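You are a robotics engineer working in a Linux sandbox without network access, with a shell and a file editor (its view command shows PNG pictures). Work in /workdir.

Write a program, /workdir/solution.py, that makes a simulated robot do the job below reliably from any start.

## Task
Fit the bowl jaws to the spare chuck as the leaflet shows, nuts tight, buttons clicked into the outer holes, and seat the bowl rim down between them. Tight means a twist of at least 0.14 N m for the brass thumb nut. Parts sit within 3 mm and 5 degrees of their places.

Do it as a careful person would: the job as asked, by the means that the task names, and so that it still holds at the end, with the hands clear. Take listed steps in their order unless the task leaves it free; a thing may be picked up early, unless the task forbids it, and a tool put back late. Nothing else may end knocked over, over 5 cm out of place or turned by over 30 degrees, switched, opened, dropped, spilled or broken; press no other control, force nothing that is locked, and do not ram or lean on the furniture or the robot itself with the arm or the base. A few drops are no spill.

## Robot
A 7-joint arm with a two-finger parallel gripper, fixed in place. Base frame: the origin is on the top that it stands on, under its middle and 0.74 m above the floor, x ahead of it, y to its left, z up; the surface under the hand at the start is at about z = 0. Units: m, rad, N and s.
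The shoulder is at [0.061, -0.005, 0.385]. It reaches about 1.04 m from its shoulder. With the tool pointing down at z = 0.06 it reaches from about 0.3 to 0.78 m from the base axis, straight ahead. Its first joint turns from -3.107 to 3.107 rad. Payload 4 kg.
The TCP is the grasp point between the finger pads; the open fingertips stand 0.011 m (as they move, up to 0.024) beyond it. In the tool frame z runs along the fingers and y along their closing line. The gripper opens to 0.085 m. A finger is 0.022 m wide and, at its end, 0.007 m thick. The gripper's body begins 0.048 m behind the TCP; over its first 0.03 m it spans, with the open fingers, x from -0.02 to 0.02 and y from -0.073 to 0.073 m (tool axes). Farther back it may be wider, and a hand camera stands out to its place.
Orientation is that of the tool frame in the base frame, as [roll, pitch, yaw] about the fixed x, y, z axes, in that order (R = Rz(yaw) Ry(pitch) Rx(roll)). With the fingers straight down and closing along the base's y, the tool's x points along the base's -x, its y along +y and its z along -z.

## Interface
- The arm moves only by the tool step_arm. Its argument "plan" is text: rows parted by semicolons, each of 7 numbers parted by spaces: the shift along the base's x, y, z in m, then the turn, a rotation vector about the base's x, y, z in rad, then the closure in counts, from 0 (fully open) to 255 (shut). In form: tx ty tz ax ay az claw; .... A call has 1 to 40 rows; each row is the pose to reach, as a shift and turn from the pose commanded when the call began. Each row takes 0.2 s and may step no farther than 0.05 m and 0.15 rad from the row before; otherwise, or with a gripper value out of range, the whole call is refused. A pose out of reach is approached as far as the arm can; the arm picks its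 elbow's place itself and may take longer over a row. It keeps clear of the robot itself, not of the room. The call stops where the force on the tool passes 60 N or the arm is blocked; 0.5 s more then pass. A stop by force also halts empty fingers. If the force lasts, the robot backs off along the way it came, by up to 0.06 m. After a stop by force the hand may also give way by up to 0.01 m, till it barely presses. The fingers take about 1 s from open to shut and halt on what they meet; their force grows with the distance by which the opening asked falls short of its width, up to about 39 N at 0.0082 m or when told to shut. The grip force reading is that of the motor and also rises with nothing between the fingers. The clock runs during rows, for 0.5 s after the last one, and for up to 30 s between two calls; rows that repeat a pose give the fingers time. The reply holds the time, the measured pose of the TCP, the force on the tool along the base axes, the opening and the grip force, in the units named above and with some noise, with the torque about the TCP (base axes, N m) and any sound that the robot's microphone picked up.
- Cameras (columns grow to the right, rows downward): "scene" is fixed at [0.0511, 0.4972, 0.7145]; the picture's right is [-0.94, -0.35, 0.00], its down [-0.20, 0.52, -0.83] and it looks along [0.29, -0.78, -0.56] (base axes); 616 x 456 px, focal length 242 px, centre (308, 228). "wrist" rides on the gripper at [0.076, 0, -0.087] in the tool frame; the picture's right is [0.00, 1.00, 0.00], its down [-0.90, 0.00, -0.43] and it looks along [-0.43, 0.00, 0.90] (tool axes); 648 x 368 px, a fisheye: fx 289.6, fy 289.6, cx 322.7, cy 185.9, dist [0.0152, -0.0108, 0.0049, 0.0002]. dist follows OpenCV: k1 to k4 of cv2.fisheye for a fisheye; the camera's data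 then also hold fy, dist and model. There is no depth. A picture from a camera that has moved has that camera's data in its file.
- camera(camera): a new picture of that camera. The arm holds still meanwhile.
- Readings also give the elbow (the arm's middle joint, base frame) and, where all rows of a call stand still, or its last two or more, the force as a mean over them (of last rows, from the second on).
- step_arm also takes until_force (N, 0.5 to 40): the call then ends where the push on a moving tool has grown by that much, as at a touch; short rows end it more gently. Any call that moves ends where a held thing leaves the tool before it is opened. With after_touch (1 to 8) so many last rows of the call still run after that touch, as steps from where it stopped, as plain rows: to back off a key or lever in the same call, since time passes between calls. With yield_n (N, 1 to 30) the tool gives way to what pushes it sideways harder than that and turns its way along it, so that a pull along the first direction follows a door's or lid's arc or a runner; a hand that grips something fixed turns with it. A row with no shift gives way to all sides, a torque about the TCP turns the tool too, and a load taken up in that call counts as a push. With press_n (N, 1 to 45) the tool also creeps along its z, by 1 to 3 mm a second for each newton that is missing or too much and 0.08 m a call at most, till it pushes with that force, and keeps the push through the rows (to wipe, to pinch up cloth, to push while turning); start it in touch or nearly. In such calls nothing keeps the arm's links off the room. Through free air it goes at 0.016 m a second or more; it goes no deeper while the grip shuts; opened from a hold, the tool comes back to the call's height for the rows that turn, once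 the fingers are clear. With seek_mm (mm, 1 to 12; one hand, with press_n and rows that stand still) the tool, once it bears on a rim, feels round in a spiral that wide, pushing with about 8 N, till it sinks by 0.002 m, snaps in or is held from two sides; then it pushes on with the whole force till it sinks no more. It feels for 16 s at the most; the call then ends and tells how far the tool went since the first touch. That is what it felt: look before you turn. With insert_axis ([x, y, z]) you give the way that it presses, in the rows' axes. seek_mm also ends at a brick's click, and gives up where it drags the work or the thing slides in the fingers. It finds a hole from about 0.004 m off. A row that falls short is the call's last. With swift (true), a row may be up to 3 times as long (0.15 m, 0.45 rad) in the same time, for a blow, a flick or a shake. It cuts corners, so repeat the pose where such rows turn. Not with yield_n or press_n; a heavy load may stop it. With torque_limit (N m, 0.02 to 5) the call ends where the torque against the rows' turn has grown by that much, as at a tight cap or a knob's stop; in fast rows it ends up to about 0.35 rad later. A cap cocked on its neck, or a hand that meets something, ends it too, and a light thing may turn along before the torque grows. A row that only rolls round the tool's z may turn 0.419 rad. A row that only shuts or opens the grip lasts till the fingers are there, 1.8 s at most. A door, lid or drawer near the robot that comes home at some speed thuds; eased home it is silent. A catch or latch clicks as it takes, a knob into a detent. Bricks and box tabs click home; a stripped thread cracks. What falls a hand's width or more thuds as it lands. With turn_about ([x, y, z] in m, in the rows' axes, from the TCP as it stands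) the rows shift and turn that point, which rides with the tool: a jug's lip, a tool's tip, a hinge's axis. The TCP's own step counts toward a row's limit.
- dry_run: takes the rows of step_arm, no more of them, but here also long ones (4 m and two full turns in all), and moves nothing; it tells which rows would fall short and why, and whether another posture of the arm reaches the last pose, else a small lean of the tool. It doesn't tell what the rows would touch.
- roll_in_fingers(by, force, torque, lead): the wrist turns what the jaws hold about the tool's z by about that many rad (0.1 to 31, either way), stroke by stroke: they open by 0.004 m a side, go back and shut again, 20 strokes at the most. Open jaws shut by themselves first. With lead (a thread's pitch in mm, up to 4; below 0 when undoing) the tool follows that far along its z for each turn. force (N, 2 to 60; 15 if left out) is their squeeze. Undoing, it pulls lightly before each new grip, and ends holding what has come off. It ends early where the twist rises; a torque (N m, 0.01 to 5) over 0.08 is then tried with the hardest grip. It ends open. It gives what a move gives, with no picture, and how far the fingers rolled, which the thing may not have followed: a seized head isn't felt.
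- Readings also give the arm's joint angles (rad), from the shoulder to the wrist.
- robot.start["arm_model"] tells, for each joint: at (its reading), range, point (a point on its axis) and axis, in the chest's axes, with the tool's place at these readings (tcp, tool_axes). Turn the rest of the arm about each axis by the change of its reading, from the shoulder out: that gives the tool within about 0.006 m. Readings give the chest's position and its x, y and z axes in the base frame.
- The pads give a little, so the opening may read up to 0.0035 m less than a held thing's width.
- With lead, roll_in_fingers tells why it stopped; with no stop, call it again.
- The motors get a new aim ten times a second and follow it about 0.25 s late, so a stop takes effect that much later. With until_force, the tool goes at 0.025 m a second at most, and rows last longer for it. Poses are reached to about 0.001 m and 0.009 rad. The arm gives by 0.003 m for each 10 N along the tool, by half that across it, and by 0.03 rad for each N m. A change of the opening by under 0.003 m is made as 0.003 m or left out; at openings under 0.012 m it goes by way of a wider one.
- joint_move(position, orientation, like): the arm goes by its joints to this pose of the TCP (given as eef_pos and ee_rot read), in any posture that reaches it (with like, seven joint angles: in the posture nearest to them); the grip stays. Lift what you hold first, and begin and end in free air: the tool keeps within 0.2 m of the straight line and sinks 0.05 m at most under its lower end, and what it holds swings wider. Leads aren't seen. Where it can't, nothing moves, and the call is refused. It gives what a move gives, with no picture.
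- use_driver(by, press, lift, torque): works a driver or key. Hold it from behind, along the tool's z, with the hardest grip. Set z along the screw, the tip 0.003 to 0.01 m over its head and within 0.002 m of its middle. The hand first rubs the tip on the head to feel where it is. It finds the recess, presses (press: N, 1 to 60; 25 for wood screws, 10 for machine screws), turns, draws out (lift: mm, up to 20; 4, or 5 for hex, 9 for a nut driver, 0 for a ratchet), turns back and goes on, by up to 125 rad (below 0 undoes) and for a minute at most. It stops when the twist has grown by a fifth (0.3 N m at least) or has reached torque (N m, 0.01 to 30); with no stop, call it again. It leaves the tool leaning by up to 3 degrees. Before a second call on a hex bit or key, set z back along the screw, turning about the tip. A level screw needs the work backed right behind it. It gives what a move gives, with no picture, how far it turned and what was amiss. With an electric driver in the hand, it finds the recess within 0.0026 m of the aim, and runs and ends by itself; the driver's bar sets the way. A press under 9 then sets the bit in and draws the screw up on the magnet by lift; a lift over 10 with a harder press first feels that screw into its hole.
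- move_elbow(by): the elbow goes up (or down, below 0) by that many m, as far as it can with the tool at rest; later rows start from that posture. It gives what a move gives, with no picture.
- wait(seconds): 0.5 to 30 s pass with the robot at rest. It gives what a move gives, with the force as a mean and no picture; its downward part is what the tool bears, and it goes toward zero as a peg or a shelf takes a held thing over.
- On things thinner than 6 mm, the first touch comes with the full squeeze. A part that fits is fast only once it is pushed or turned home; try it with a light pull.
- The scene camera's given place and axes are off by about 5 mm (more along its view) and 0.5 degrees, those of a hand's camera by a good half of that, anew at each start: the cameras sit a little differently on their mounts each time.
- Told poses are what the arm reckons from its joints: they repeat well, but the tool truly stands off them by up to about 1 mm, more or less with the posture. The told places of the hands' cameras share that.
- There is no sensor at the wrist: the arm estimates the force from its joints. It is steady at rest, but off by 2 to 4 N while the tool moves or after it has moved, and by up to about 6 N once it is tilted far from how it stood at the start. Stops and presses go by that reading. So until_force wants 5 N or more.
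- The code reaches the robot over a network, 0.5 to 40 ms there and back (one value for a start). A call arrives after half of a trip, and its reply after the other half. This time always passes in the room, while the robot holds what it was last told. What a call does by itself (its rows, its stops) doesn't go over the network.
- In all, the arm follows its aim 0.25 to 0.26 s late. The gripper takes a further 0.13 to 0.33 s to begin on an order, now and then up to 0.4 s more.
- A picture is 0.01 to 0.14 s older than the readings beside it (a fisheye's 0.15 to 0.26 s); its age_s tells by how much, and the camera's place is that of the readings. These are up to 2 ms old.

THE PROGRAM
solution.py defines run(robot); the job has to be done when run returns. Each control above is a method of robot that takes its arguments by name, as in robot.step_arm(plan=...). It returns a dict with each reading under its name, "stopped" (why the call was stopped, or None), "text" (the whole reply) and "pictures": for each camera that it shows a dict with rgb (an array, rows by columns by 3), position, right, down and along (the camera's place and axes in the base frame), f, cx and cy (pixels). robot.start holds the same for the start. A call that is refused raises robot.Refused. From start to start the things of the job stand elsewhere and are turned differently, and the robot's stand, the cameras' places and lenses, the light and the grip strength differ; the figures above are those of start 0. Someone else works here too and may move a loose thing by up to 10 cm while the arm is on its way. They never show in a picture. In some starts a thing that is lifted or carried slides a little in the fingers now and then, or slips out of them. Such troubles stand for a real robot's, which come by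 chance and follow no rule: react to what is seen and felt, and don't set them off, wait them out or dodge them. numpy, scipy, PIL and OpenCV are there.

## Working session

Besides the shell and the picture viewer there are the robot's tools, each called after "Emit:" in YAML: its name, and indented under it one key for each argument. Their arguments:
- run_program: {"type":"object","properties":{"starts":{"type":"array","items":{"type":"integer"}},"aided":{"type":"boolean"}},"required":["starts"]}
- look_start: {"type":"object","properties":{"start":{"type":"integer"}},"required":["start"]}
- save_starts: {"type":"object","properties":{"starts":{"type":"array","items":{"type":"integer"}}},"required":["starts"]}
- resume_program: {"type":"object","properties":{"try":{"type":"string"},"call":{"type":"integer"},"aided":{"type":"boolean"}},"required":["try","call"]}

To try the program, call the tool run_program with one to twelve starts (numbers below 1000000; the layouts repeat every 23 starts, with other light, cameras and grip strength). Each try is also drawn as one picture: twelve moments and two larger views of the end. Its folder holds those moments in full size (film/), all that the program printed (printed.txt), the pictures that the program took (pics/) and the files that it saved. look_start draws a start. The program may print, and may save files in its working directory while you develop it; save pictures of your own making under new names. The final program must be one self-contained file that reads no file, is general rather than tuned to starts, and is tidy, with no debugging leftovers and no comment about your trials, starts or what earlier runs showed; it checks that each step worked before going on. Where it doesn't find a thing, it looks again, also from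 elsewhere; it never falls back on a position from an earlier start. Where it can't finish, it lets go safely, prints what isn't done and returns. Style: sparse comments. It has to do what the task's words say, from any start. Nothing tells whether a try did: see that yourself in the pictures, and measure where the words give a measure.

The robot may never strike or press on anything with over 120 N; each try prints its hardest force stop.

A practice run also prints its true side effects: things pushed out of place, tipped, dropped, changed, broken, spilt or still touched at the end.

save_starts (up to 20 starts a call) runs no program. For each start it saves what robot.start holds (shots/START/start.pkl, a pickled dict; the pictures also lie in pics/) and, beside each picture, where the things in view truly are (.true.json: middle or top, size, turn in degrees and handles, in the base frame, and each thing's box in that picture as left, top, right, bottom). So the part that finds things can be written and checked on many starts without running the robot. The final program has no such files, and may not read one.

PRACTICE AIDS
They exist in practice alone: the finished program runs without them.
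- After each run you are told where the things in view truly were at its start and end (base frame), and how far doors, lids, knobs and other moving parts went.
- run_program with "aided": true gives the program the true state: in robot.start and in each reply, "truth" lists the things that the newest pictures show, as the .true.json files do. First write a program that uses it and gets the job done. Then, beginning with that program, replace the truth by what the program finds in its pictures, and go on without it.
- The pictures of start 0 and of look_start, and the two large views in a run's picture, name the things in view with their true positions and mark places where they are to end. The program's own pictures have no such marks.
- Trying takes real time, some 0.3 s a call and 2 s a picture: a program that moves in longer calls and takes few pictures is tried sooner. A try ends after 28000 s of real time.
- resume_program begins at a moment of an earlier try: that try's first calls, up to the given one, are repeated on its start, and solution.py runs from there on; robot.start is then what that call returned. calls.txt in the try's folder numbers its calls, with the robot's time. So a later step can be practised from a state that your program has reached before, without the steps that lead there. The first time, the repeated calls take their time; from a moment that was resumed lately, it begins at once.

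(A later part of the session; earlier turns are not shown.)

```bash
cd /workdir/dev; cat src/e_find.py src/f_room.py src/g_plan.py
```

```text
SLIDING = [0.005, 0.005, 0, 0, 0, 0]
LEVEL = [0.008, 0.008, 0, 0, 0, 0.15]
FREE = [0.008, 0.008, 0.008, 0.15, 0.15, 0.15]


def below(view):
    """The middle of what a view shows of the table."""
    return view.on_level(view.centre - [0, 30], 0.0)


def find_chuck(view):
    """The bare chuck, by its cross of dark slides."""
    def regions(x, y):
        r, across = np.hypot(x, y), np.minimum(np.abs(x), np.abs(y))
        return ((across < 0.01) & (r > 0.019) & (r < 0.056)) | (r < 0.01), (across > 0.014) & (r < 0.043)

    plan = Plan([view], below(view), 0.55, 2.5 * MM, SLIDE_Z)
    for guess in plan.search(-plan.shade, regions, 0.06, np.arange(0, 90, 7.5) * DEG, 0.3, 0.6, 5):
        fit = Fit([view], chuck_shape, guess.shifted(-SLIDE_Z * Z), [0.008] * 3 + [0, 0, 0.15], (4, 3, 2, 1.5, 1.5))
        if fit.holds(0.65, 180) and abs(fit.pose.p[2]) < 0.025:
            ray = unit(fit.pose(SLIDE_Z * Z) - view.eye.p)
            return Pose(fit.pose.p - ray * fit.pose.p[2] / ray[2], fit.pose.R)
    return None


def wooden_patches(views, centre, reach, half, most):
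    def regions(x, y):
        out = np.maximum(np.abs(x) - half[0], np.abs(y) - half[1])
        return (out > -0.025) & (out < -0.004), (out > 0.004) & (out < 0.025)

    plan = Plan(views, centre, reach + 0.21, 5 * MM, BOARD_Z)
    wood = np.clip(plan.yellow - np.median(plan.yellow[plan.seen]), -0.1, 0.35)
    guesses = plan.search(wood, regions, 0.21, np.arange(0, 180, 4) * DEG, 0.1, 0.3, 6, 0.4)
    return [Pose(at_height(guess.p, 0), guess.R) for guess in guesses if apart(guess.p, centre) < reach][:most]


def fit_board(views, near, chuck):
    """The size and pose of the board near this place; its x points away from the chuck."""
    found = []
    for half in (JAW_BOARD, BUTTON_BOARD):
        for guess in wooden_patches(views, near, 0.12, half, 1):
            R = max((guess.R @ yawed(k * math.pi / 2) for k in range(4)), key=lambda R: R[:, 0] @ (guess.p - chuck.p))
            fit = Fit(views, board_shape(half), Pose(guess.p, R), LEVEL, (10, 7, 5, 3, 2, 1.5))
            found.append((fit.match, half, fit.pose))
    match, half, pose = max(found, key=lambda f: f[0], default=(0, None, None))
    return (half, pose) if match > 0.45 else None


def find_leaflet(views, chuck, row):
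    """The leaflet, by its white lower edge; `row` is the heading of the line of boards."""
    def regions(x, y):
        within = (np.abs(x) < 0.205) & (y > 0.003) & (y < 0.016)
        return within, (np.abs(x) < 0.24) & (y > -0.016) & (y < 0.016) & ((y < -0.003) | (np.abs(x) > 0.215))

    plan = Plan(views, chuck.p, 0.55, 4 * MM, 0)
    angles = [row + side + d * DEG for side in (0, math.pi) for d in range(-20, 21, 2)]
    guesses = plan.search(plan.shade - 1.5 * plan.yellow, regions, 0.25, angles, 0.3, 0.4, 4, 0.4)
    fits = [Fit(views, leaflet_shape, guess, [0.02, 0.01, 0, 0, 0, 0.1], (14, 10, 6, 3, 2, 1.5))
            for guess in guesses if guess.inv()(chuck.p)[1] < 0]
    return max(fits, key=lambda f: f.match * f.count, default=None)


def dark_spots(view, centre, half, z):
    plan = Plan([view], centre, half, 0.8 * MM, z)
    shade = np.where(plan.seen, plan.shade, -6).astype(np.float32)
    shade = cv2.GaussianBlur(shade, (0, 0), 1.0)
    depth = cv2.morphologyEx(shade, cv2.MORPH_BLACKHAT, cv2.getStructuringElement(cv2.MORPH_ELLIPSE, (17, 17)))
    depth = np.minimum(depth, 1.5)
    score = cv2.GaussianBlur(depth, (0, 0), 2.5) - cv2.GaussianBlur(depth, (0, 0), 5)
    return np.array([plan.places[c] for c in plan.peaks(score * plan.seen, 0.07, 3 * MM, 250)]).reshape(-1, 3)


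def hole_patterns(spots):
    """Sets of spots that lie as a plate's holes do, in any oblique view. The best come first."""
    xy, found = spots[:, :2], []
    weights = np.c_[HOLES[:, :2], np.ones(6)] @ np.linalg.inv(np.c_[HOLES[[0, 4, 5], :2], np.ones(3)])
    unskew = np.linalg.inv(HOLES[4:, :2] - HOLES[0, :2])
    for i, stud in enumerate(xy):
        near = np.nonzero(np.linalg.norm(xy - stud, axis=1) < 0.056)[0]
        if len(near) < 5:
            continue
        pairs = np.array([p for p in itertools.permutations(near, 2) if i not in p])
        trios = np.concatenate([np.tile(stud, (len(pairs), 1, 1)), xy[pairs]], 1)
        skew = unskew @ (trios[:, 1:] - stud)
        scale = np.linalg.svd(skew, compute_uv=False)
        sane = (np.linalg.det(skew) > 0) & (scale[:, 1] > 0.4) & (scale[:, 0] > 0.75) & (scale[:, 0] < 1.5)
        gaps = np.linalg.norm((weights @ trios[sane])[:, :, None] - xy[near], axis=3)
        for gap in gaps:
            hit = gap.min(1) < 2.6 * MM
            if hit.sum() >= 5:
                found.append((np.minimum(gap.min(1), 4 * MM).sum(), near[gap.argmin(1)], hit))
    return [(index, hit) for _, index, hit in sorted(found, key=lambda f: f[0])]


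def plate_poses(view, places, hit):
    """The poses of a plate whose holes are seen toward these places."""
    rays = unit(places[hit] - view.eye.p)
    ahead = unit(rays.mean(0))
    frame = Pose(view.eye.p, np.array([unit(cross(Y, ahead)), cross(ahead, unit(cross(Y, ahead))), ahead]).T)
    local = rays @ frame.R
    _, turns, shifts, _ = cv2.solvePnPGeneric(HOLES[hit], local[:, :2] / local[:, 2:], np.eye(3), None,
                                              flags=cv2.SOLVEPNP_IPPE)
    return [frame @ Pose(t.ravel(), turn(r)) for r, t in zip(turns, shifts) if np.all(np.isfinite(r))]


def laid_flat(view, plate, z):
    middle = view.on_level(view.project(plate(PLATE_MID)), z)
    tips = view.on_level(view.project(plate(PLATE_CORNERS[[0, 3]])), z)
    R = yawed(heading(tips[1] - tips[0]))
    return Pose(middle - R @ PLATE_MID, R)


def find_plates(view, centre, half, z=BOARD_Z + PLATE_T):
    """Fits of the plates that this view shows, flat or leaning."""
    spots = dark_spots(view, centre, half, z)
    fits, used = [], set()
    for index, hit in hole_patterns(spots)[:40]:
        if used & set(index[hit]):
            continue
        poses = plate_poses(view, spots[index], hit)
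        tries = [Fit([view], plate_shape, p, [0.01, 0.01, 0.01, 0.2, 0.2, 0.2], (3, 3, 2, 1.5, 1.5))
                 for p in poses if p.R[2, 2] > 0.5 and -0.02 < p(PLATE_MID)[2] < z + 0.05]
        fit = max(tries, key=lambda f: f.match, default=None)
        if fit and fit.holds(0.7, 130):
            fits.append(fit)
            used |= set(index[hit])
    return fits


def blobs(plan, image, radius, floor):
    """Places where a disc of this radius stands out in the image, and by how much."""
    n = int((radius + 0.012) / plan.cell)
    r = np.hypot(*np.meshgrid(np.arange(-n, n + 1), np.arange(-n, n + 1))) * plan.cell
    (inside, seen), (around, _) = plan.mean(image, r < 0.9 * radius), plan.mean(image, (r > radius + 0.005) & (r < radius + 0.012))
    score = (inside - around) * (seen > 0.7)
    return [(plan.places[c], score[c]) for c in plan.peaks(score, floor, radius, 14)]


def find_parts(view, room, kind, centre, half):
    """The parts of one kind that this view shows near a place."""
    if kind is PLATE:
        return [Part(PLATE, room.rested(view, fit.pose)) for fit in find_plates(view, centre, half)]
    sunk = 0.04 if kind is BOWL else 0.004
    plan = Plan([view], centre, half + kind.radius, 3 * MM if kind is BOWL else 1.2 * MM, BOARD_Z + kind.height - sunk)
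    image, floor = (plan.yellow - plan.red, 0.12) if kind is NUT else (plan.red, 0.45)
    parts = []
    for place, score in blobs(plan, image, kind.radius * 0.95, floor):
        top = room.landing(view, place, kind.height - sunk) + sunk * Z
        fit = Fit([view], kind.shape, Pose(top), SLIDING, (6, 4, 2.5, 1.5, 1.5))
        if fit.count > 45 and fit.match + 0.3 * min(score, 1) > 0.75:
            parts.append(Part(kind, fit.pose))
    return parts


def box(low, high):
    return np.array(list(itertools.product(*zip(low, high))), float)


@functools.lru_cache(maxsize=64)
def hand_points(gap):
    """Spheres (place and radius) that cover the fingers and the hand, in the tool's frame."""
    h, t = gap / 2, tip_length(gap)
    pad = np.array([(0, 0), (3.5, 0), (7, 0), (0, 6), (8.5, 6), (0, 13), (11, 13), (0, 23), (14, 23), (0, 36), (14, 36)]) * MM
    link = np.array([(8, 44), (24, 44), (28, 60)]) * MM
    points = [[x * MM, s * (h + y), t - z, 0] for s in (-1, 1) for x in (-11, -5.5, 0, 5.5, 11) for y, z in pad]
    points += [[x, s * (h + y), t - z, 0.008] for s in (-1, 1) for x in (-0.013, 0.013) for y, z in link]
    points += [[0, s * y, -0.075, 0.024] for s in (-1, 1) for y in (0.02, 0.05)]
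    points += [[0, 0, z, 0.046] for z in (-0.115, -0.16, -0.21, -0.26)] + [[-0.04, 0, -0.1, 0.024]]
    points += [[0.082, 0, -0.098, 0.024]] + [[0.057, y, -0.148, 0.026] for y in (-0.03, 0, 0.03)]
    return np.array(points)


class Room:
    """What stands on the bench, as convex solids."""

    def __init__(self, kin):
        self.kin = kin
        self.chuck = self.leaflet = None
        self.boards, self.pegs = {}, []
        self.loose, self.fitted = [], []
        foot = at_height(kin.shoulder, 0)
        self.stand = [np.array([[0, 0, 1.0, 0]]), solid(foot + box((-0.16, -0.13, 0.05), (0.075, 0.225, 0.1))),
                      solid(foot + turned_hull([(0.055, 0), (0.06, 0.43)]))]
        self.rebuild()

    def rebuild(self):
        self.fixed = self.stand + [solid(p + box((-0.003, -0.003, 0), (0.003, 0.003, 0.007))) for p in self.pegs]
        self.fixed += [solid(pose(box((-x, -y, 0), (x, y, BOARD_Z)))) for (x, y), pose in self.boards.items()]
        if self.leaflet:
            self.fixed.append(solid(self.leaflet(np.vstack([SHEET, box((-0.21, 0, 0), (0.21, 0.195, 0.006))]))))
        if self.chuck:
            self.fixed += [solid(self.chuck(turned_hull(profile, 12))) for profile in
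                           ([(0.07, 0), (0.07, 0.02)], [(0.059, 0), (0.059, SLIDE_Z)])]
            self.fixed += [solid(self.seat(k)(hole + box((-0.003, -0.003, -PLATE_T), (0.003, 0.003, top))))
                           for k in range(4) for hole, top in zip(HOLES, (STUD_Z - DECK_Z, 0))]

    def seat(self, k):
        return self.chuck @ Pose(DECK_Z * Z, yawed(k * math.pi / 2))

    def parts(self, kind, fitted=False):
        return [part for part in (self.fitted if fitted else self.loose) if part.kind is kind]

    def floor(self, p):
        """The height of the surface at this place."""
        if self.chuck and apart(p, self.chuck.p) < PLATE_OUT and len(self.parts(PLATE, True)) == 4:
            return DECK_Z
        on_board = any(np.all(np.abs(pose.inv()(p)[:2]) < half) for half, pose in self.boards.items())
        return BOARD_Z if on_board else 0.0

    def landing(self, view, place, height):
        """Where the line of sight through a place comes within this height of a surface."""
        for level in (DECK_Z, BOARD_Z, 0.0):
            p = view.on_level(view.project(place), level + height)
            if self.floor(p) >= level:
                return p

    def rested(self, view, plate):
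        """A plate's pose, made exact where it lies flat."""
        level = PLATE_T + (BOARD_Z if plate(PLATE_MID)[2] > PLATE_T + BOARD_Z / 2 else 0)
        if plate.tilt < 7 * DEG and abs(plate(PLATE_MID)[2] - level) < 0.006:
            fit = Fit([view], plate_shape, laid_flat(view, plate, level), LEVEL, (2, 1.5, 1.5))
            if fit.match > Fit([view], plate_shape, plate, FREE, (1.5,)).match - 0.1:
                return fit.pose
        return plate

    def gauge(self, without=None):
        """A function that tells how far spheres are from everything but one part."""
        solids = self.fixed + [part.solid for part in self.loose + self.fitted if part is not without]
        planes, starts = np.vstack(solids), np.cumsum([0] + [len(s) for s in solids[:-1]])

        def clearance(pose, spheres):
            outside = np.maximum.reduceat(pose(spheres[:, :3]) @ planes[:, :3].T + planes[:, 3], starts, axis=1)
            return float(np.min(outside.min(1) - spheres[:, 3]))
        return clearance

    def forearm(self, q):
        """The tool's pose at these joint angles, and spheres round the forearm in its frame."""
        pose, joints, _ = self.kin.forward(q)
        return pose, np.c_[pose.inv()(np.linspace(joints[3], joints[5], 6)), np.full(6, 0.06)]

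    def note(self, view, kind, found):
        """Takes in the parts that a view shows."""
        found = [part for part in found if all(norm(part.middle - other.middle) > 0.008 for other in self.parts(kind, True))]
        near = min(kind.radius * 1.6, 0.04)
        old = [part for part in self.parts(kind) if all(apart(part.middle, new.middle) > near for new in found)]
        old.sort(key=lambda part: view.sees(view.project(part.pose(kind.hull))).mean())
        self.loose = [part for part in self.loose if part.kind is not kind]
        self.loose += (found + old)[:kind.count - len(self.parts(kind, True))]


class Grip:
    """A way to hold a part: the tool's pose in the part's frame."""

    def __init__(self, kind, hold, lean, depth):
        middle, angle, self.width = hold
        self.opening, self.lean = self.width + kind.play, lean
        self.square = kind is not PLATE or (self.width < 0.06 and abs(lean) < 23 * DEG)
        corner = -0.011 * np.clip(lean / (35 * DEG), -1, 1)
        R = hand_axes(angle, lean)
        anchor = middle - (depth - (0.011 - abs(corner)) * abs(math.sin(lean))) * Z
        self.tool = Pose(anchor - R @ [corner, 0, tip_length(self.width)], R)
        self.cost = (2 * abs(lean) + 1.5 * max(-lean, 0) + 150 * (kind.depths[0] - depth)
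                     + (0 if self.square else 1.0) + (0.8 if kind is PLATE and self.width > 0.06 else 0))


def grips_of(kind):
    leans = np.arange(-30, 66 if kind is PLATE else 41, 5) * DEG
    return sorted((Grip(kind, hold, lean, depth) for hold in kind.holds for lean in leans for depth in kind.depths),
                  key=lambda grip: grip.cost)


GRIPS = {kind: grips_of(kind) for kind in KINDS}


class Planner:
    """Chooses poses and paths that the arm can reach and that touch nothing."""

    def __init__(self, arm, room):
        self.arm, self.room, self.kin = arm, room, arm.kin

    def effort(self, pose, spheres, clearance, margin):
        """What it costs to go to a pose; None where it is out of reach or too tight."""
        if not self.kin.in_span(pose):
            return None
        room = clearance(pose, spheres)
        q = self.kin.posture(pose) if room > margin else None
        if q is None or clearance(*self.room.forearm(q)) < 0:
            return None
        return (0.05 * np.abs(q - self.arm.q).max() + 100 * max(2.5 * MM - room, 0)
                + max(abs(q[6]) - 2.4, 0) + abs(q[2]))

    def approachable(self, pose, way, spheres, clearance, margin):
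        steps = [pose.shifted(way * d) for d in (0.008, 0.018, 0.035)]
        return (all(self.kin.in_span(p) and clearance(p, spheres) > margin for p in steps)
                and self.kin.posture(steps[-1]) is not None)

    def grip(self, part, margin=0.6 * MM, like=None):
        """The cost of the best grip for a loose part, and that grip. `like` is a tool pose to keep near."""
        clearance, best = self.room.gauge(part), (math.inf, None)
        for grip in GRIPS[part.kind]:
            if grip.cost > best[0]:
                break
            pose = part.pose @ grip.tool
            change = 0 if like is None else 2 * norm(turn_of(pose.R @ like.R.T))
            if grip.cost + change > best[0] or not self.kin.in_span(pose):
                continue
            wide = hand_points(grip.opening)
            cost = self.effort(pose, np.vstack([wide, hand_points(grip.width)]), clearance, margin)
            if cost is None or cost + grip.cost + change > best[0]:
                continue
            if part.kind is PLATE and grip.square and self.seating(PLATE, grip, grip.tool.inv()) is None:
                cost += 1.0
            if self.approachable(pose, way_out(part), wide, clearance, margin):
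                best = min(best, (cost + grip.cost + change, grip), key=lambda option: option[0])
        return best

    def seats(self, kind):
        """The places that are still free for this kind."""
        room = self.room
        if kind is PLATE:
            seats = [room.seat(k) for k in range(4)]
        elif kind is NUT:
            seats = [Pose(room.seat(k)(HOLES[0] + NUT_H * Z)) for k in range(4)]
        elif kind is BUTTON:
            seats = [Pose(plate.pose(hole + BUTTON_H * Z)) for plate in room.parts(PLATE, True) for hole in HOLES[4:]]
        else:
            seats = [Pose(room.chuck((DECK_Z + BOWL_H) * Z))]
        return [seat for seat in seats if all(apart(seat(kind.middle), part.middle) > 0.01 for part in room.parts(kind, True))]

    def seating(self, kind, grip, held):
        """The free seat that is best reached with a part held so."""
        clearance, options = self.room.gauge(), []
        spheres = hand_points(grip.opening)
        for seat in self.seats(kind):
            for angle in [0] if kind is PLATE else np.arange(0, 360, 15) * DEG:
                place = seat @ Pose((0, 0, 0), yawed(angle))
                pose = place @ held.inv()
                cost = self.effort(pose, spheres, clearance, 0.3 * MM)
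                if cost is not None and self.kin.posture(pose.shifted(0.05 * Z)) is not None:
                    options.append((cost + 0.3 * abs(wrap(heading(pose.R[:, 0]) - self.kin.azimuth(pose.p))), place))
        return min(options, key=lambda option: option[0], default=(0, None))[1]

    def parking(self, kind, grip, held):
        """A free, level place to put a part down, where it can be taken squarely."""
        clearance, options = self.room.gauge(), []
        for (half, board), x, y in itertools.product(self.room.boards.items(), *[np.arange(-0.2, 0.21, 0.025)] * 2):
            spot = board([x, y, 0])
            radius = apart(spot, self.kin.shoulder)
            for angle in np.arange(0, 360, 30) * DEG if 0.3 < radius < 0.7 else ():
                level = self.room.floor(spot)
                place = Pose(at_height(spot, level + kind.height), yawed(angle)) @ Pose(-kind.middle)
                options.append((norm(spot - self.arm.pose.p) + 0.3 * (level == 0) + 0.1 * norm(turn_of((place @ held.inv()).R @ self.arm.pose.R.T)),
                                level, place))
        for _, level, place in sorted(options, key=lambda option: option[0]):
            rim = kind.middle + (kind.hull - kind.middle) * 1.35
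            if any(self.room.floor(p) != level for p in place(rim)):
                continue
            if clearance(place.shifted((0.004 - kind.height) * Z), np.c_[rim * [1, 1, 0], np.zeros(len(rim))]) < 0.0039:
                continue
            pose = (place @ held.inv()).shifted(3 * MM * Z)
            if self.effort(pose, hand_points(grip.opening), clearance, 0.5 * MM) is None:
                continue
            again = self.grip(Part(kind, place))[1]
            if again and again.square and self.approachable(pose, Z, hand_points(grip.opening), clearance, 0):
                return place
        return None

    def vantage(self, point, distance):
        """A pose from which the camera looks down on a point."""
        clearance, spheres, options = self.room.gauge(), hand_points(FULL_GAP), []
        spot = self.arm.mount(unit([0, -0.12, 1]) * distance)
        for side, lean in itertools.product(np.arange(-3, 4) * 0.8, np.arange(0, 1.1, 0.16)):
            R = hand_axes(self.kin.azimuth(point) + side, lean)
            cost = self.effort(Pose(point - R @ spot, R), spheres, clearance, 0.025)
            if cost is not None:
                options.append((cost + abs(lean - 0.32) + 0.03 * abs(side), Pose(point - R @ spot, R)))
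        return min(options, key=lambda option: option[0], default=(0, None))[1]

    def spanned(self, pose):
        """This pose, drawn in or out till the arm spans it."""
        out = toward(self.kin.azimuth(pose.p)) * (-1 if self.kin.span(pose) > 0.5 else 1)
        return next((p for p in (pose.shifted(d * out) for d in np.arange(0, 0.25, 0.005)) if self.kin.in_span(p)), pose)

    def raised(self, pose, z):
        return pose if pose.p[2] >= z else self.spanned(Pose(at_height(pose.p, z), pose.R))

    def route(self, goal, spheres):
        """The stops of the lowest clear way to a goal, by the joints."""
        clearance, best = self.room.gauge(), (-math.inf, None)
        start = self.arm.pose
        need = min(0.015, clearance(start, spheres) - MM, clearance(goal, spheres) - MM)
        for z in (0, 0.1, 0.13, 0.16, 0.19, 0.23, 0.28, 0.34):
            stops = [p for p in (self.raised(start, z), self.raised(goal, z)) if p is not start and p is not goal] + [goal]
            postures = [self.arm.q] + [self.kin.posture(p) for p in stops]
            if any(q is None for q in postures):
                continue
            least = math.inf
            for a, b in zip(postures, postures[1:]):
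                for q in np.linspace(a, b, 2 + int(np.abs(b - a).max() / 0.025))[1:]:
                    pose, forearm = self.room.forearm(q)
                    least = min(least, clearance(pose, np.vstack([spheres, forearm])))
                    if least < min(need, best[0]):
                        break
            if least >= need:
                return stops
            best = max(best, (least, stops), key=lambda option: option[0])
        return best[1] if best[0] > 0.002 else None


def way_out(part):
    return part.pose.R[:, 2] if part.pose.tilt < 45 * DEG else Z
```

```bash
cd /workdir/dev; cat src/h_job.py
```

```text
class Hand:
    """Moves about the room, looks, and picks parts up and puts them down."""

    def __init__(self, robot):
        self.arm = Arm(robot)
        self.room = Room(self.arm.kin)
        self.planner = Planner(self.arm, self.room)
        self.kind = self.grip = self.held = None

    def spheres(self):
        hand = hand_points(round(self.arm.gap, 3))
        if self.held is None:
            return hand
        return np.vstack([hand, np.c_[self.held(self.kind.hull), np.zeros(len(self.kind.hull))]])

    def check(self):
        """Raises a setback if the last move lost the part or was stopped."""
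        self.check_grip()
        if self.arm.stopped:
            raise Setback('a move was stopped: %s' % self.arm.stopped)

    def check_grip(self):
        if self.held is not None and self.arm.gap < self.grip.width - max(0.005, 0.2 * self.grip.width):
            self.held = None
            raise Setback('the %s slipped out of the fingers' % self.kind.name)

    def travel(self, goal):
        stops = self.planner.route(goal, self.spheres())
        if stops is None:
            raise Setback('no clear way')
        for stop in stops:
            self.arm.swing(stop)
            self.check()

    def move(self, goal, step=0.01, exact=False):
        self.arm.move(goal, step=step, rest=2)
        self.check()
        if exact:
            self.arm.settle(goal)
            self.check()

    def touch(self, d, step, force=6):
        """Moves till something is felt, and tells whether it was."""
        free = self.arm.shift(d, step=step, until_force=force, rest=0)
        self.check_grip()
        return not free

    def look(self):
        self.arm.pause()
        return self.arm.look()

    def scan(self, view, centre, half, kinds=KINDS):
        """Notes the parts that a view shows near a place."""
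        if self.room.leaflet:
            view.blank(self.room.leaflet(SHEET))
        found = []
        for kind in kinds:
            parts = find_parts(view, self.room, kind, centre, half)
            self.room.note(view, kind, parts)
            found += [part for part in parts if part in self.room.loose]
        return found

    def view_of(self, point, distance):
        pose = self.planner.vantage(point, distance)
        if pose is None:
            return None
        self.travel(pose)
        return self.look()

    def search(self, kinds, centre, enough):
        """Looks at a place and then round it till enough has been found."""
        self.arm.grip(FULL_GAP)
        out = self.arm.kin.azimuth(centre)
        spots = [(centre, 0.32)] + [(centre + 0.15 * toward(out + a * DEG), 0.24) for a in (0, 90, 270, 180)]
        for spot, distance in spots:
            view = self.view_of(at_height(spot, BOARD_Z), distance)
            if view:
                self.scan(view, spot, distance * 0.8, kinds)
            if enough():
                return True
        return False

    def locate(self, part, grip):
        """Looks at a part from two heights. Gives it anew, or None if it has gone."""
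        views, kind = [], part.kind
        for height in (0.075, 0.03):
            pose = (part.pose @ grip.tool).shifted(height * way_out(part))
            if views:
                self.move(self.planner.spanned(pose), step=0.015)
            else:
                self.travel(self.planner.spanned(pose))
            views.append(self.look())
            near = [p for p in self.scan(views[-1], part.middle, 0.13) if p.kind is kind and apart(p.middle, part.middle) < 0.012]
            if not near:
                self.room.loose = [p for p in self.room.loose if p is not part]
                return None
            part = near[0]
        if kind is not PLATE or part.pose.tilt > 0:
            fit = Fit(views, kind.shape, part.pose, FREE if kind is PLATE else SLIDING, (3, 2, 1.5, 1.5))
            note('located', kind.name, fit.match, (fit.pose(kind.middle) - part.middle) * 1000, fit.pose(kind.middle), fit.pose.tilt / DEG, part.pose.tilt / DEG)
            self.room.loose.remove(part)
            part = Part(kind, fit.pose)
            self.room.loose.append(part)
        return part

    def pick(self, kind):
        options = [(*self.planner.grip(part, -3 * MM), part) for part in self.room.parts(kind)]
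        cost, grip, part = min(options, key=lambda option: option[0])
        if grip is None:
            self.room.loose.remove(part)
            raise Setback('no grip on a %s can be reached' % kind.name)
        self.arm.grip(max(grip.opening, 0.055))
        part = self.locate(part, grip)
        if part is None:
            raise Setback('a %s is not where it was' % kind.name)
        grip = self.planner.grip(part, like=self.arm.pose)[1]
        if grip is None:
            raise Setback('no grip on a %s is clear' % kind.name)
        note('grip', grip.width, grip.lean / DEG, grip.cost)
        pose, way = part.pose @ grip.tool, way_out(part)
        if norm(turn_of(pose.R @ self.arm.pose.R.T)) > 0.3:
            self.travel(pose.shifted(0.035 * way))
        self.arm.grip(grip.opening)
        self.move(pose.shifted(0.016 * way), exact=True)
        if self.touch(-0.016 * way, 0.004, 8) and norm(self.arm.pose.p - pose.p) > 2 * MM:
            raise Setback('the fingers met something beside a %s' % kind.name)
        self.arm.settle(pose)
        held = self.arm.pose.inv() @ part.pose
        self.arm.grip(0)
        self.room.loose.remove(part)
        if abs(self.arm.gap - grip.width) > 0.004:
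            raise Setback('the fingers did not take the %s' % kind.name)
        self.kind, self.grip, self.held = kind, grip, held
        if kind is not PLATE:
            self.held.p[1] = 0
        self.feel(self.look())
        self.move(self.arm.aim.shifted(0.012 * way), step=0.004)
        self.move(self.planner.spanned(self.arm.aim.shifted(0.025 * Z)))

    def feel(self, view):
        """Measures how the part sits in the fingers."""
        kind = self.kind
        loose = [0.008, 0.004, 0.008, 0.1, 0.15, 0.1] if kind is PLATE else [0, 0.001, 0.004, 0, 0, 0]
        fit = Fit([view], kind.shape, view.tool @ self.held, loose, axes=view.tool.R)
        seen = view.tool.inv() @ fit.pose
        note('feel %.2f %d' % (fit.match, fit.count), (seen(kind.middle) - self.held(kind.middle)) * 1000, turn_of(seen.R @ self.held.R.T) / DEG, self.arm.gap)
        if fit.match < 0.45:
            raise Setback('the %s is not seen in the fingers' % kind.name)
        if kind is PLATE or abs(seen.p[2] - self.held.p[2]) > 1.2 * MM:
            self.held = seen

    def release(self, lift=0.03):
        self.arm.grip(self.grip.opening)
        self.held = None
        self.move(self.planner.spanned(self.arm.aim.shifted(lift * Z)), step=0.008)

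    def park(self):
        """Puts the held part down on a free, level place."""
        kind, place = self.kind, self.planner.parking(self.kind, self.grip, self.held)
        if place is None:
            raise Failed('there is no free place for a %s' % kind.name)
        self.travel(self.planner.spanned((place @ self.held.inv()).shifted(0.03 * Z)))
        self.feel(self.look())
        self.move((place @ self.held.inv()).shifted(0.018 * Z))
        self.touch(-0.024 * Z, 0.003)
        self.release()
        self.room.loose.append(Part(kind, place))


class Job(Hand):
    def find_work(self):
        """Finds the chuck, trues the camera on it, and maps the bench."""
        arm, room = self.arm, self.room
        chuck = find_chuck(self.look())
        self.move(self.planner.spanned(Pose(at_height(arm.aim.p, 0.35), arm.aim.R)), step=0.03)
        ahead = arm.kin.azimuth(arm.pose.p)
        for side, lean in ((1.6, 0), (0, 0), (-1.6, 0), (0, 0.45), (1.6, 0.45), (-1.6, 0.45)):
            if chuck is None:
                self.travel(self.planner.spanned(Pose(arm.aim.p, hand_axes(ahead + side, lean))))
                chuck = find_chuck(self.look())
        if chuck is None:
            raise Failed('the chuck is not to be seen')
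        ahead, views = arm.kin.azimuth(chuck.p), []
        for side, lean, height, back, aside in ((0, 0.3, 0.34, 0.03, 0), (0, 0, 0.22, 0.03, 0), (-1.8, 0, 0.155, 0.04, 0),
                                                (-0.7, 0, 0.15, 0.03, 0.06), (0.7, 0, 0.15, 0.04, -0.06),
                                                (1.8, 0, 0.155, 0.03, 0)):
            place = at_height(chuck.p, height) + yawed(ahead + side) @ [-back, aside, 0]
            self.travel(self.planner.spanned(Pose(place, hand_axes(ahead + side, lean))))
            views.append(self.look())
            if len(views) < 3:
                chuck = find_chuck(views[-1]) or chuck
        fit = Fit(views[1:], chuck_shape, chuck, [0.01, 0.01, 0, 0, 0, 0.1], (10, 8, 6, 4, 2.5, 1.5, 1.5), mount=arm.mount)
        note('cal', fit.match, fit.pose.p)
        if fit.match < 0.75:
            raise Setback('the chuck is not seen clearly')
        arm.mount, room.chuck = fit.mount, fit.pose
        views[0].eye = views[0].tool @ arm.mount
        patches = wooden_patches(views, chuck.p, 0.38, BUTTON_BOARD, 3)
        if not patches:
            raise Setback('the boards are not to be seen')
        leaflet = find_leaflet(views, room.chuck, heading(patches[0].p - chuck.p))
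        note('leaflet', leaflet.match, leaflet.count, leaflet.pose.p)
        room.leaflet = leaflet.pose if leaflet and leaflet.holds(0.35, 60) else None
        room.rebuild()
        for patch in patches:
            view = self.view_of(patch.p, 0.36) if len(room.boards) < 2 else None
            board = view and fit_board([view], patch.p, room.chuck)
            if board:
                room.boards.setdefault(*board)
                room.rebuild()
                self.scan(view, patch.p, 0.25)
        if len(room.boards) < 2:
            raise Setback('a board is not to be seen')
        board = room.boards[JAW_BOARD]
        if len(room.parts(PLATE) + room.parts(NUT)) < 8:
            self.search((PLATE, NUT), board.p, lambda: len(room.parts(PLATE) + room.parts(NUT)) == 8)
        front = np.sign(sum(board.inv()(nut.middle)[1] for nut in room.parts(NUT)))
        room.pegs = [board([x, 0.1 * front, BOARD_Z]) for x in (-0.09, -0.03, 0.03, 0.09)]
        room.rebuild()
        note('found', [len(room.parts(k)) for k in KINDS])

    def assembly_shape(self, eye):
        """The edges of the chuck and of the plates on it, in the chuck's frame."""
        plates = [self.room.chuck.inv() @ part.pose for part in self.room.parts(PLATE, True)]
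        bare = [k for k in range(4) if all(abs(wrap(heading(p.R[:, 0]) - k * math.pi / 2)) > 0.5 for p in plates)]
        rows = [chuck_shape(eye, bare)] if bare else []
        for plate in plates:
            own = deck_shape(plate.inv()(eye))
            rows.append(np.c_[plate(own[:, :3]), own[:, 3:6] @ plate.R.T, own[:, 6:9] @ plate.R.T, own[:, 9]])
        return np.vstack(rows)

    def sight(self, view, *others):
        """Corrects the chuck's place, and that of all on it, by a view from close by."""
        room = self.room
        view = copy.copy(view)
        view.clear = view.clear.copy()
        if self.held is not None:
            view.blank((view.tool @ self.held)(self.kind.hull))
        for part in room.fitted + list(others):
            if part.kind is not PLATE:
                view.blank(part.pose(part.kind.hull[part.kind.hull[:, 2] > -part.kind.height - MM]))
        fit = Fit([view], self.assembly_shape, room.chuck, [0.002, 0.002, 0, 0, 0, 0], (4, 2.5, 1.5, 1.5))
        note('sight %.2f %d' % (fit.match, fit.count), (fit.pose.p - room.chuck.p)[:2] * 1000)
        if not fit.holds(0.5, 40):
            return Pose((0, 0, 0))
        change = fit.pose @ room.chuck.inv()
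        room.chuck, room.fitted = fit.pose, [Part(part.kind, change @ part.pose) for part in room.fitted]
        room.rebuild()
        return change

    def offer(self, hover):
        """Brings the held part exactly over a free seat. Gives the seat."""
        seat = self.planner.seating(self.kind, self.grip, self.held)
        if seat is None:
            raise Setback('no seat can be reached with this grip')
        self.travel((seat @ self.held.inv()).shifted((hover + 0.022) * Z))
        for _ in range(4):
            view = self.look()
            self.feel(view)
            seat = self.sight(view) @ seat
            goal = (seat @ self.held.inv()).shifted(hover * Z)
            note('offer', (goal.p - view.tool.p) * 1000)
            self.move(goal, exact=True)
            if norm(goal.p - view.tool.p) < 1.5 * MM:
                break
        return seat

    def above(self, seat):
        """How far the held part stands above its seat."""
        return ((self.arm.pose @ self.held)(self.kind.middle) - seat(self.kind.middle))[2]

    def lower(self, seat, within, step):
        """Lowers the held part onto its seat; where it stands higher than it should, feels round for the hole."""
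        self.touch(-(self.above(seat) + 0.002) * Z, step)
        note('lower', self.above(seat) * 1000, self.arm.force)
        if self.above(seat) > within:
            self.arm.send([self.arm.aim] * 3, press_n=9, seek_mm=3, insert_axis=[0, 0, -1])
            self.check_grip()
            note('seek', self.above(seat) * 1000, self.arm.stopped)
        if self.above(seat) > within:
            raise Setback('the %s does not go onto its seat' % self.kind.name)

    def inspect(self, kind, seat, heights=(0,)):
        """Looks at a round part in its seat. Gives the seat, and the part's height over it and tilt, or None."""
        view = self.look()
        seat = self.sight(view, Part(kind, seat)) @ seat
        foot = kind.height * Z

        def shape(eye):
            return kind.shape(eye - foot) + np.r_[foot, np.zeros(7)]

        side, tilt = {NUT: (0.0001, 0), BUTTON: (0.0001, 0.1), BOWL: (0.002, 0.03)}[kind]
        fits = [Fit([view], shape, Pose(seat.p - foot + h * Z), [side, side, 0.004, tilt, tilt, 0]) for h in heights]
        fit = max(fits, key=lambda f: f.match)
        off = fit.pose(foot) - seat.p
        note('inspect', kind.name, '%.2f %d' % (fit.match, fit.count), off * 1000, fit.pose.tilt / DEG)
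        return seat, (off[2], fit.pose.tilt) if fit.holds(0.4, 40) else None

    def seat_plate(self):
        if not self.grip.square or self.planner.seating(PLATE, self.grip, self.held) is None:
            return self.park()
        seat = self.offer(0.027)
        self.lower(seat, 2 * MM, 0.002)
        self.release()
        view = self.look()
        fit = Fit([view], plate_shape, seat, FREE)
        note('confirm %.2f %d' % (fit.match, fit.count), (fit.pose(PLATE_MID) - seat(PLATE_MID)) * 1000, fit.pose.tilt / DEG)
        if fit.match < 0.5 or norm(fit.pose(PLATE_MID) - seat(PLATE_MID)) > 2.5 * MM or fit.pose.tilt > 4 * DEG:
            raise Setback('a jaw plate is not flat on its slide')
        seat = self.sight(view) @ seat
        self.room.fitted.append(Part(PLATE, Fit([view], deck_shape, seat, [0.0006, 0.0006, 0, 0, 0, 0.02], (2, 1.5)).pose))

    def fit_nut(self):
        seat = self.offer(0.017)
        self.lower(seat, 8.5 * MM, 0.0012)
        self.release(0.02)
        self.tighten(seat)

    def tighten(self, seat):
        arm, tight = self.arm, False
        upright = hand_axes(arm.kin.azimuth(seat.p))
        for _ in range(8):
            self.travel(Pose(seat.p + (tip_length(2 * NUT_R) + 0.017) * Z, upright))
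            seat, seen = self.inspect(NUT, seat, (0, 0.003, 0.006))
            if seen is None or seen[0] > 9 * MM:
                raise Setback('a thumb nut is not on its stud')
            if tight and seen[0] < 1.5 * MM:
                return self.room.fitted.append(Part(NUT, seat))
            place = seat.p + (tip_length(2 * NUT_R) - 0.008) * Z
            self.move(Pose(place, upright), step=0.005, exact=True)
            arm.roll(31, 0.17)
            tight = 'twist' in (arm.stopped or '')
            note('roll', tight, arm.reply.get('fingers rolled'))
            if tight:
                self.move(Pose(place, arm.pose.R), exact=True)
                arm.roll(2, 0.3)
                note('roll', 'twist' in (arm.stopped or ''), arm.reply.get('fingers rolled'))
            self.move(arm.aim.shifted(0.025 * Z), step=0.008)
        raise Failed('a thumb nut does not come tight')

    def push(self, rest, force, floor):
        """Pushes straight down till a click, a force or a height, and eases off. Tells whether it clicked."""
        arm, since_click = self.arm, 0
        for _ in range(40):
            load = arm.force - rest
            since_click += since_click > 0 or 'snap' in arm.text
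            if since_click > 2 or load[2] > force or arm.pose.p[2] < floor:
                break
            arm.shift(0.15 * MM * load * [1, 1, 0] - 1.5 * MM * Z, rest=2)
            self.check_grip()
        note('pushed', (arm.pose.p[2] - floor) * 1000, since_click, load)
        arm.move(Pose(arm.pose.p, arm.aim.R), step=0.004)
        return since_click > 0

    def click_button(self):
        arm = self.arm
        seat = self.offer(0.014)
        rest = arm.force
        self.lower(seat, 8.2 * MM, 0.001)
        clicked = self.push(rest, 30, arm.pose.p[2] - self.above(seat) - 2.5 * MM)
        self.release(0.02)
        for attempt in range(4):
            seat, seen = self.inspect(BUTTON, seat, (0, 0.003, 0.006))
            if seen is None:
                raise Setback('a button is not in its hole')
            if (clicked or attempt > 0) and seen[0] < 1.5 * MM and seen[1] < 2.5 * DEG:
                return self.room.fitted.append(Part(BUTTON, seat))
            over = Pose(seat.p + tip_length(0) * Z, hand_axes(heading(arm.pose.R[:, 0])))
            self.move(over.shifted((seen[0] + 0.006) * Z))
            arm.grip(0)
            self.move(over.shifted((seen[0] + 0.004) * Z), exact=True)
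            rest = arm.force
            self.touch(-0.008 * Z, 0.001)
            clicked |= self.push(rest, 25 if clicked else 50, over.p[2] - 3 * MM)
            self.move(over.shifted(0.012 * Z), step=0.005)
            arm.grip(0.03)
        raise Failed('a button does not go home')

    def seat_bowl(self):
        seat = self.offer(0.024)
        self.lower(seat, 2.5 * MM, 0.0015)
        self.release(0.05)
        seat, seen = self.inspect(BOWL, seat)
        if seen is None or seen[0] > 3 * MM or seen[1] > 3 * DEG:
            raise Setback('the bowl is not seated')
        self.room.fitted.append(Part(BOWL, seat))

    def recover(self):
        """Gets clear after a setback."""
        if self.held is None:
            self.arm.grip(max(self.arm.gap + 0.01, 0.03) if self.arm.claw == 255 else self.arm.gap)
        self.arm.move(self.planner.spanned(self.arm.aim.shifted(0.04 * Z)), step=0.01)

    def do(self):
        self.find_work()
        room = self.room
        for kind, fit, board in ((PLATE, self.seat_plate, JAW_BOARD), (NUT, self.fit_nut, JAW_BOARD),
                                 (BUTTON, self.click_button, BUTTON_BOARD), (BOWL, self.seat_bowl, BUTTON_BOARD)):
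            setbacks = 0
            while len(room.parts(kind, True)) < kind.count:
                try:
                    if self.held is None:
                        if not room.parts(kind) and not self.search([kind], room.boards[board].p, lambda: room.parts(kind)):
                            raise Failed('a %s is not to be found' % kind.name)
                        self.pick(kind)
                    fit()
                except Setback as why:
                    print('Setback: %s.' % why)
                    setbacks += 1
                    if setbacks > 5:
                        raise Failed(why)
                    self.recover()


def run(robot):
    job = Job(robot)
    try:
        job.do()
        print('Done.')
    except (Failed, Setback) as why:
        print('Not done: %s.' % why)
```

```bash
cd /workdir/dev; cat devwrap.py tools.py notes.sh lg.sh s3.py n10.py; ls ../runs | tail -20; df -h /workdir | tail -1
```

```text
import pickle as _pickle
_run = run


class _Spy:
    def __init__(self, robot):
        self._r, self.start, self.Refused, self._n, self._k = robot, robot.start, robot.Refused, 0, 0
        self._last = robot.start
        self._log = open('log.txt', 'w')
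        _pickle.dump({k: v for k, v in robot.start.items() if k != 'pictures'}, open('start.pkl', 'wb'))

    def __getattr__(self, name):
        def call(**kw):
            self._k += 1
            o = getattr(self._r, name)(**kw)
            short = {k: v for k, v in kw.items() if k != 'plan'}
            if 'plan' in kw:
                rows = kw['plan'].split(';')
                short['rows'] = (len(rows), rows[-1])
            if name == 'camera':
                pic = o['pictures'][kw['camera']]
                _pickle.dump(dict(pic=pic, state={k: v for k, v in self._last.items() if k not in ('pictures', 'truth')}, truth=o.get('truth'),
                                  mount=(_ARM[0].mount.p, _ARM[0].mount.R) if _ARM else None, world=_world()), open('v%04d_%s.pkl' % (self._k, kw['camera']), 'wb'))
                self.truth = o.get('truth')
                self._log.write('%d camera %s\n' % (self._k, kw['camera']))
            else:
                if 'eef_pos' in o:
                    self._last = o
                text = ' | '.join(l for l in o['text'].split('\n') if not l.startswith(('chest', 'elbow', 'joints allow', 'truth')))
                self._log.write('%d %s %s\n     -> %s\n' % (self._k, name, short, text))
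            self._log.flush()
            return o
        return call


def _world():
    if not _JOB:
        return None
    j = _JOB[0]; r = j.room; P = lambda p: None if p is None else (p.p, p.R)
    return dict(chuck=P(r.chuck), leaflet=P(r.leaflet), boards={k: P(v) for k, v in r.boards.items()}, pegs=r.pegs,
                loose=[(p.kind.name, P(p.pose)) for p in r.loose], fitted=[(p.kind.name, P(p.pose)) for p in r.fitted],
                held=P(j.held), kind=j.kind and j.kind.name, grip=j.grip and GRIPS[j.kind].index(j.grip))


_JOB = []
_jinit = Hand.__init__


def _jinit2(self, robot):
    _jinit(self, robot)
    _JOB[:] = [self]


Hand.__init__ = _jinit2
_ARM = []
_init = Arm.__init__


def _init2(self, robot):
    _init(self, robot)
    _ARM[:] = [self]


Arm.__init__ = _init2


def run(robot):
    import builtins
    spy = _Spy(robot)
    _print = builtins.print

    def both(*a, **k):
        _print('[%d]' % spy._k, *a, **k)
        _print('##', *a, file=spy._log)
    globals()['print'] = both

    def note(*a):
        _print('##', *[round(float(x), 4) if isinstance(x, (float, np.floating)) else x.round(4) if isinstance(x, np.ndarray) else x for x in a], file=spy._log)
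    globals()['note'] = note
    np.set_printoptions(precision=4, suppress=True, linewidth=200)
    _run(spy)
import sys,pickle,glob,json
sys.path.insert(0,'/workdir/dev')
from base import *
from PIL import Image
def load(f):
    o=pickle.load(open(f,'rb')); c=Cam(o['pictures']['wrist']); c.o=o; return c
def rect(c,ctr,z,half,res,yaw=0):
    n=int(2*half/res); g=(np.arange(n)-n/2+.5)*res
    X,Y=np.meshgrid(g,-g)
    P=np.stack([X,Y,0*X],-1)@rz(yaw).T+[ctr[0],ctr[1],z]
    uv=c.project(P).astype(np.float32)
    return cv2.remap(c.rgb,uv[...,0],uv[...,1],cv2.INTER_CUBIC)
def grid(im,half,res,step=0.01):
    im=im.copy(); n=im.shape[0]
    for k in range(-int(half/step),int(half/step)+1):
        i=int(round(n/2-.5+k*step/res))
        if 0<=i<n:
            col=np.array([255,0,0]) if k==0 else np.array([0,255,255])
            im[i,:]=im[i,:]*.6+col*.4; im[:,i]=im[:,i]*.6+col*.4
    return im
def tile(ims,cols):
    h=max(i.shape[0] for i in ims); w=max(i.shape[1] for i in ims)
    W=np.zeros((h*((len(ims)+cols-1)//cols),w*cols,3),np.uint8)
    for k,i in enumerate(ims):
        if i.ndim==2: i=np.dstack([i]*3)
        W[(k//cols)*h:(k//cols)*h+i.shape[0],(k%cols)*w:(k%cols)*w+i.shape[1]]=i
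    return W
def save(im,f='/tmp/p.png'): Image.fromarray(im).save(f)
import importlib, lib as L
def tool(st): return L.Pose(st['eef_pos'],L.Rotation.from_euler('xyz',st['ee_rot']).as_matrix())
def view(f, mount=None):
    o=pickle.load(open(f,'rb'))
    if 'pic' in o:
        m=mount or (L.Pose(*o['mount']) if o.get('mount') else L.NOMINAL_MOUNT)
        v=L.View(o['pic'],tool(o['state']),m,o['state']['finger_gap']); v.o=o
    else:
        st=o.get('state',o); v=L.View(o['pictures']['wrist'],tool(st),mount or L.NOMINAL_MOUNT,st['finger_gap']); v.o=o
    return v
def draw(v,items,s=1,im=None):
    im=cv2.resize(v.rgb,None,fx=s,fy=s,interpolation=cv2.INTER_CUBIC) if im is None else im
    for shape,pose in items:
        rows=shape(pose.inv()(v.eye.p)); uv=v.project(pose(rows[:,:3]))
        for p,k in zip(uv,v.sees(uv)):
            q=np.round((p+.5)*s-.5).astype(int)
            if 0<=q[0]<im.shape[1] and 0<=q[1]<im.shape[0]: im[q[1],q[0]]=(255,0,0) if k else (0,0,255)
    return im
np.set_printoptions(precision=4, suppress=True, linewidth=200)

def job_at(v,start):
    class R: pass
    R.start=start; j=L.Job(R); w=v.o['world']; P=lambda p: None if p is None else L.Pose(*p); K={k.name:k for k in L.KINDS}
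    j.arm.read(v.o['state']); j.arm.mount=L.Pose(*v.o['mount']); r=j.room
    r.chuck,r.leaflet,r.pegs=P(w['chuck']),P(w['leaflet']),w['pegs']; r.boards={k:P(b) for k,b in w['boards'].items()}
    r.loose=[L.Part(K[n],P(p)) for n,p in w['loose']]; r.fitted=[L.Part(K[n],P(p)) for n,p in w['fitted']]; r.rebuild()
    j.held=P(w['held']); j.kind=K.get(w['kind']); j.grip=None if w['grip'] is None else L.GRIPS[j.kind][w['grip']]
    return j
L.note=lambda *a: print(*[x.round(3) if isinstance(x,np.ndarray) else x for x in a])
def at(run,n):
    import glob
    r=glob.glob('/workdir/runs/%s*'%run)[0]; v=view(r+'/v%04d_wrist.pkl'%n)
    return v,job_at(v,pickle.load(open(r+'/start.pkl','rb')))
#!/bin/bash
# notes.sh RUN : the notes of a try with the numbers of their calls
awk '/^[0-9]+ /{n=$1} /^##/{ $1=""; print n ":" $0 }' /workdir/runs/$1*/log.txt | cut -c1-${2:-170}
#!/bin/bash
# lg.sh RUN FROM TO : short log lines
awk -v a=$2 -v b=$3 '/^[0-9]+ /{n=$1} n>=a && n<=b' /workdir/runs/$1*/log.txt | sed -E "s/joint angles[^|]*//g; s/grip_force[^|]*//; s/mean force[^|]*//; s/moment[^|]*//; s/time_s[^|]*//; s/'like.*//; s/'orientation.*//; s/contact_force/F/; s/eef_pos/p/; s/finger_gap/g/; s/; the commanded pose.*//; s/0\.00000/0/g; s/(\.[0-9]{4})[0-9]+/\1/g; s/\| *//g" | awk '/^ +->/{printf "%s\n",$0; next} /^[0-9]+ camera|^##/{print; next} {printf "%s",$0}' | grep -v -E '^[0-9]+ wait' | sed -E 's/ +/ /g' | cut -c1-${4:-230}
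from survey import *
from lib import *
import lib
D=pickle.load(open('plates.pkl','rb')); RM=pickle.load(open('rooms.pkl','rb'))
class R: start=pickle.load(open('../shots/0/start.pkl','rb'))
def world(s):
    j=Job(R); r=j.room; c,jb,bb,lf=[Pose(*x) for x in RM[s]]
    r.chuck,r.leaflet,r.boards=c,lf,{JAW_BOARD:jb,BUTTON_BOARD:bb}; r.rebuild(); return j
if __name__=='__main__':
  for s in STARTS:
    j=world(s); kin=j.arm.kin; cl=j.room.gauge()
    for p,Rm,tilt in D[s]:
        P=Pose(p,Rm); m=P(PLATE_MID); az=kin.azimuth(m); loc=yawed(az).T
        def best(yaws,rolls):
            out=[]
            for yw,rl,flip,lean,depth in itertools.product(yaws,rolls,(0,math.pi),range(-30,66,5),(8.5,7,5.5,4.5)):
                g=Grip(PLATE,(PLATE_MID,flip+yw*DEG,0.0585+abs(yw)*0.00035),lean*DEG,depth*MM)
                T=Pose(PLATE_MID-depth*MM*Z)@Pose((0,0,0),turn(rl*DEG*toward(flip+yw*DEG)))@Pose(depth*MM*Z-PLATE_MID)@g.tool
                pose=P@T
                if depth-30*abs(rl)*DEG<3.5 or not kin.in_span(pose) or not kin.in_span(pose.shifted(0.02*P.R[:,2])): continue
                out.append((abs(yw)*.1+abs(rl)*.3+g.cost,yw,rl,lean,depth,pose,g))
            for o in sorted(out,key=lambda o:o[0]):
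                if j.planner.effort(o[5],np.vstack([hand_points(o[6].opening),hand_points(o[6].width)]),cl,0.6*MM) is not None: return o[1:5]
        if best([0],[0]): continue
        print(s%23,'r %.2f'%apart(m,kin.shoulder),'tilt',tilt,'n(rad,tan)',(loc@Rm[:,2])[:2].round(2),'y hd %d'%(wrap(heading(Rm[:,1])-az)/DEG),'low',(P(np.vstack([PLATE_CORNERS,[0,PLATE_OUT,0]])-PLATE_T*Z)[:,2]*1000).round(0),
           'yaw:',best(range(-40,41,5),[0]),'roll:',best([0],range(-9,10,3)),'both',best(range(-20,21,10),range(-6,7,3)))
from tools import *
from lib import *
import glob
held=[];board=[]
for r in sorted(glob.glob('../runs/022_*')):
    first=None
    for f in sorted(glob.glob(r+'/v*_wrist.pkl')):
        o=pickle.load(open(f,'rb')); w=o['world']
        if w['held'] is None: first=None; continue
        if first is None: first=Pose(*w['held'])
        if w['kind']=='thumb nut':
            v=view(f); P=v.tool@first
            t=min((t for t in o['truth'] if 'nut' in t['name']),key=lambda t:norm(np.array(t['centre'])-P([0,0,-.007])))
            held.append((f[-26:-10],v,first,(np.array(t['centre'])-P([0,0,-.007]))@v.tool.R*1000,t['tilt']))
var={'cur':nut_shape,
 'sil':lambda e: turned_outline([(NUT_R,0),(NUT_R,-HEAD_H)],e,60),
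 'all0':lambda e: np.vstack([ring(0,BORE_R,20,0),near_half(ring(0,NUT_R,24,0),e),turned_outline([(NUT_R,0),(NUT_R,-HEAD_H)],e,60)]),
 'sil+b0':lambda e: np.vstack([ring(0,BORE_R,20,0),turned_outline([(NUT_R,0),(NUT_R,-HEAD_H)],e,60)])}
T=np.array([h[3] for h in held]); print(len(held),'truth-vs-geometry',T.mean(0),T.std(0)); 
for h in held:
    if np.abs(h[3]).max()>1.5 or h[4]>1: print(h[0],h[3],h[4])
for nm,sh in var.items():
    R=[]
    for f,v,H,d,_ in held:
        fit=Fit([v],sh,v.tool@H,[0,.001,.004,0,0,0],axes=v.tool.R); R.append([fit.match,((v.tool.inv()@fit.pose).p-H.p)[2]*1000])
    R=np.array(R); print(nm,np.percentile(R[:,0],[0,5,50]).round(2),np.percentile(R[:,1],[0,2,10,50,90,98,100]).round(2))
ims=[]
for s,n in ((47,219),(47,225),(49,362),(49,378)):
    v,j=at('022_start%d'%s,n)
    ims.append(draw(v,[(nut_shape,p.pose) for p in j.room.parts(NUT)],1))
    for p in j.room.parts(NUT):
        if apart(p.middle,v.tool.p)>0.05: continue
        plan=Plan([v],p.middle,0.14,1.2*MM,0.028)
        fit=Fit([v],nut_shape,p.pose,SLIDING)
        print(s,n,p.middle,[(round(float(sc),2),round(apart(pl,p.middle),3)) for pl,sc in blobs(plan,plan.yellow-plan.red,NUT.radius*.95,0.02) if apart(pl,p.middle)<0.02],fit.match,fit.count)
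save(tile(ims,2))
018_start1
019_start1
020_start10
020_start16
020_start19
020_start3
020_start5
021_start1
022_start47
022_start48
022_start49
022_start50
022_start51
022_start52
022_start53
022_start54
022_start55
022_start56
022_start57
022_start58
/dev/vda        252G  3.4G   78G   5% /
```

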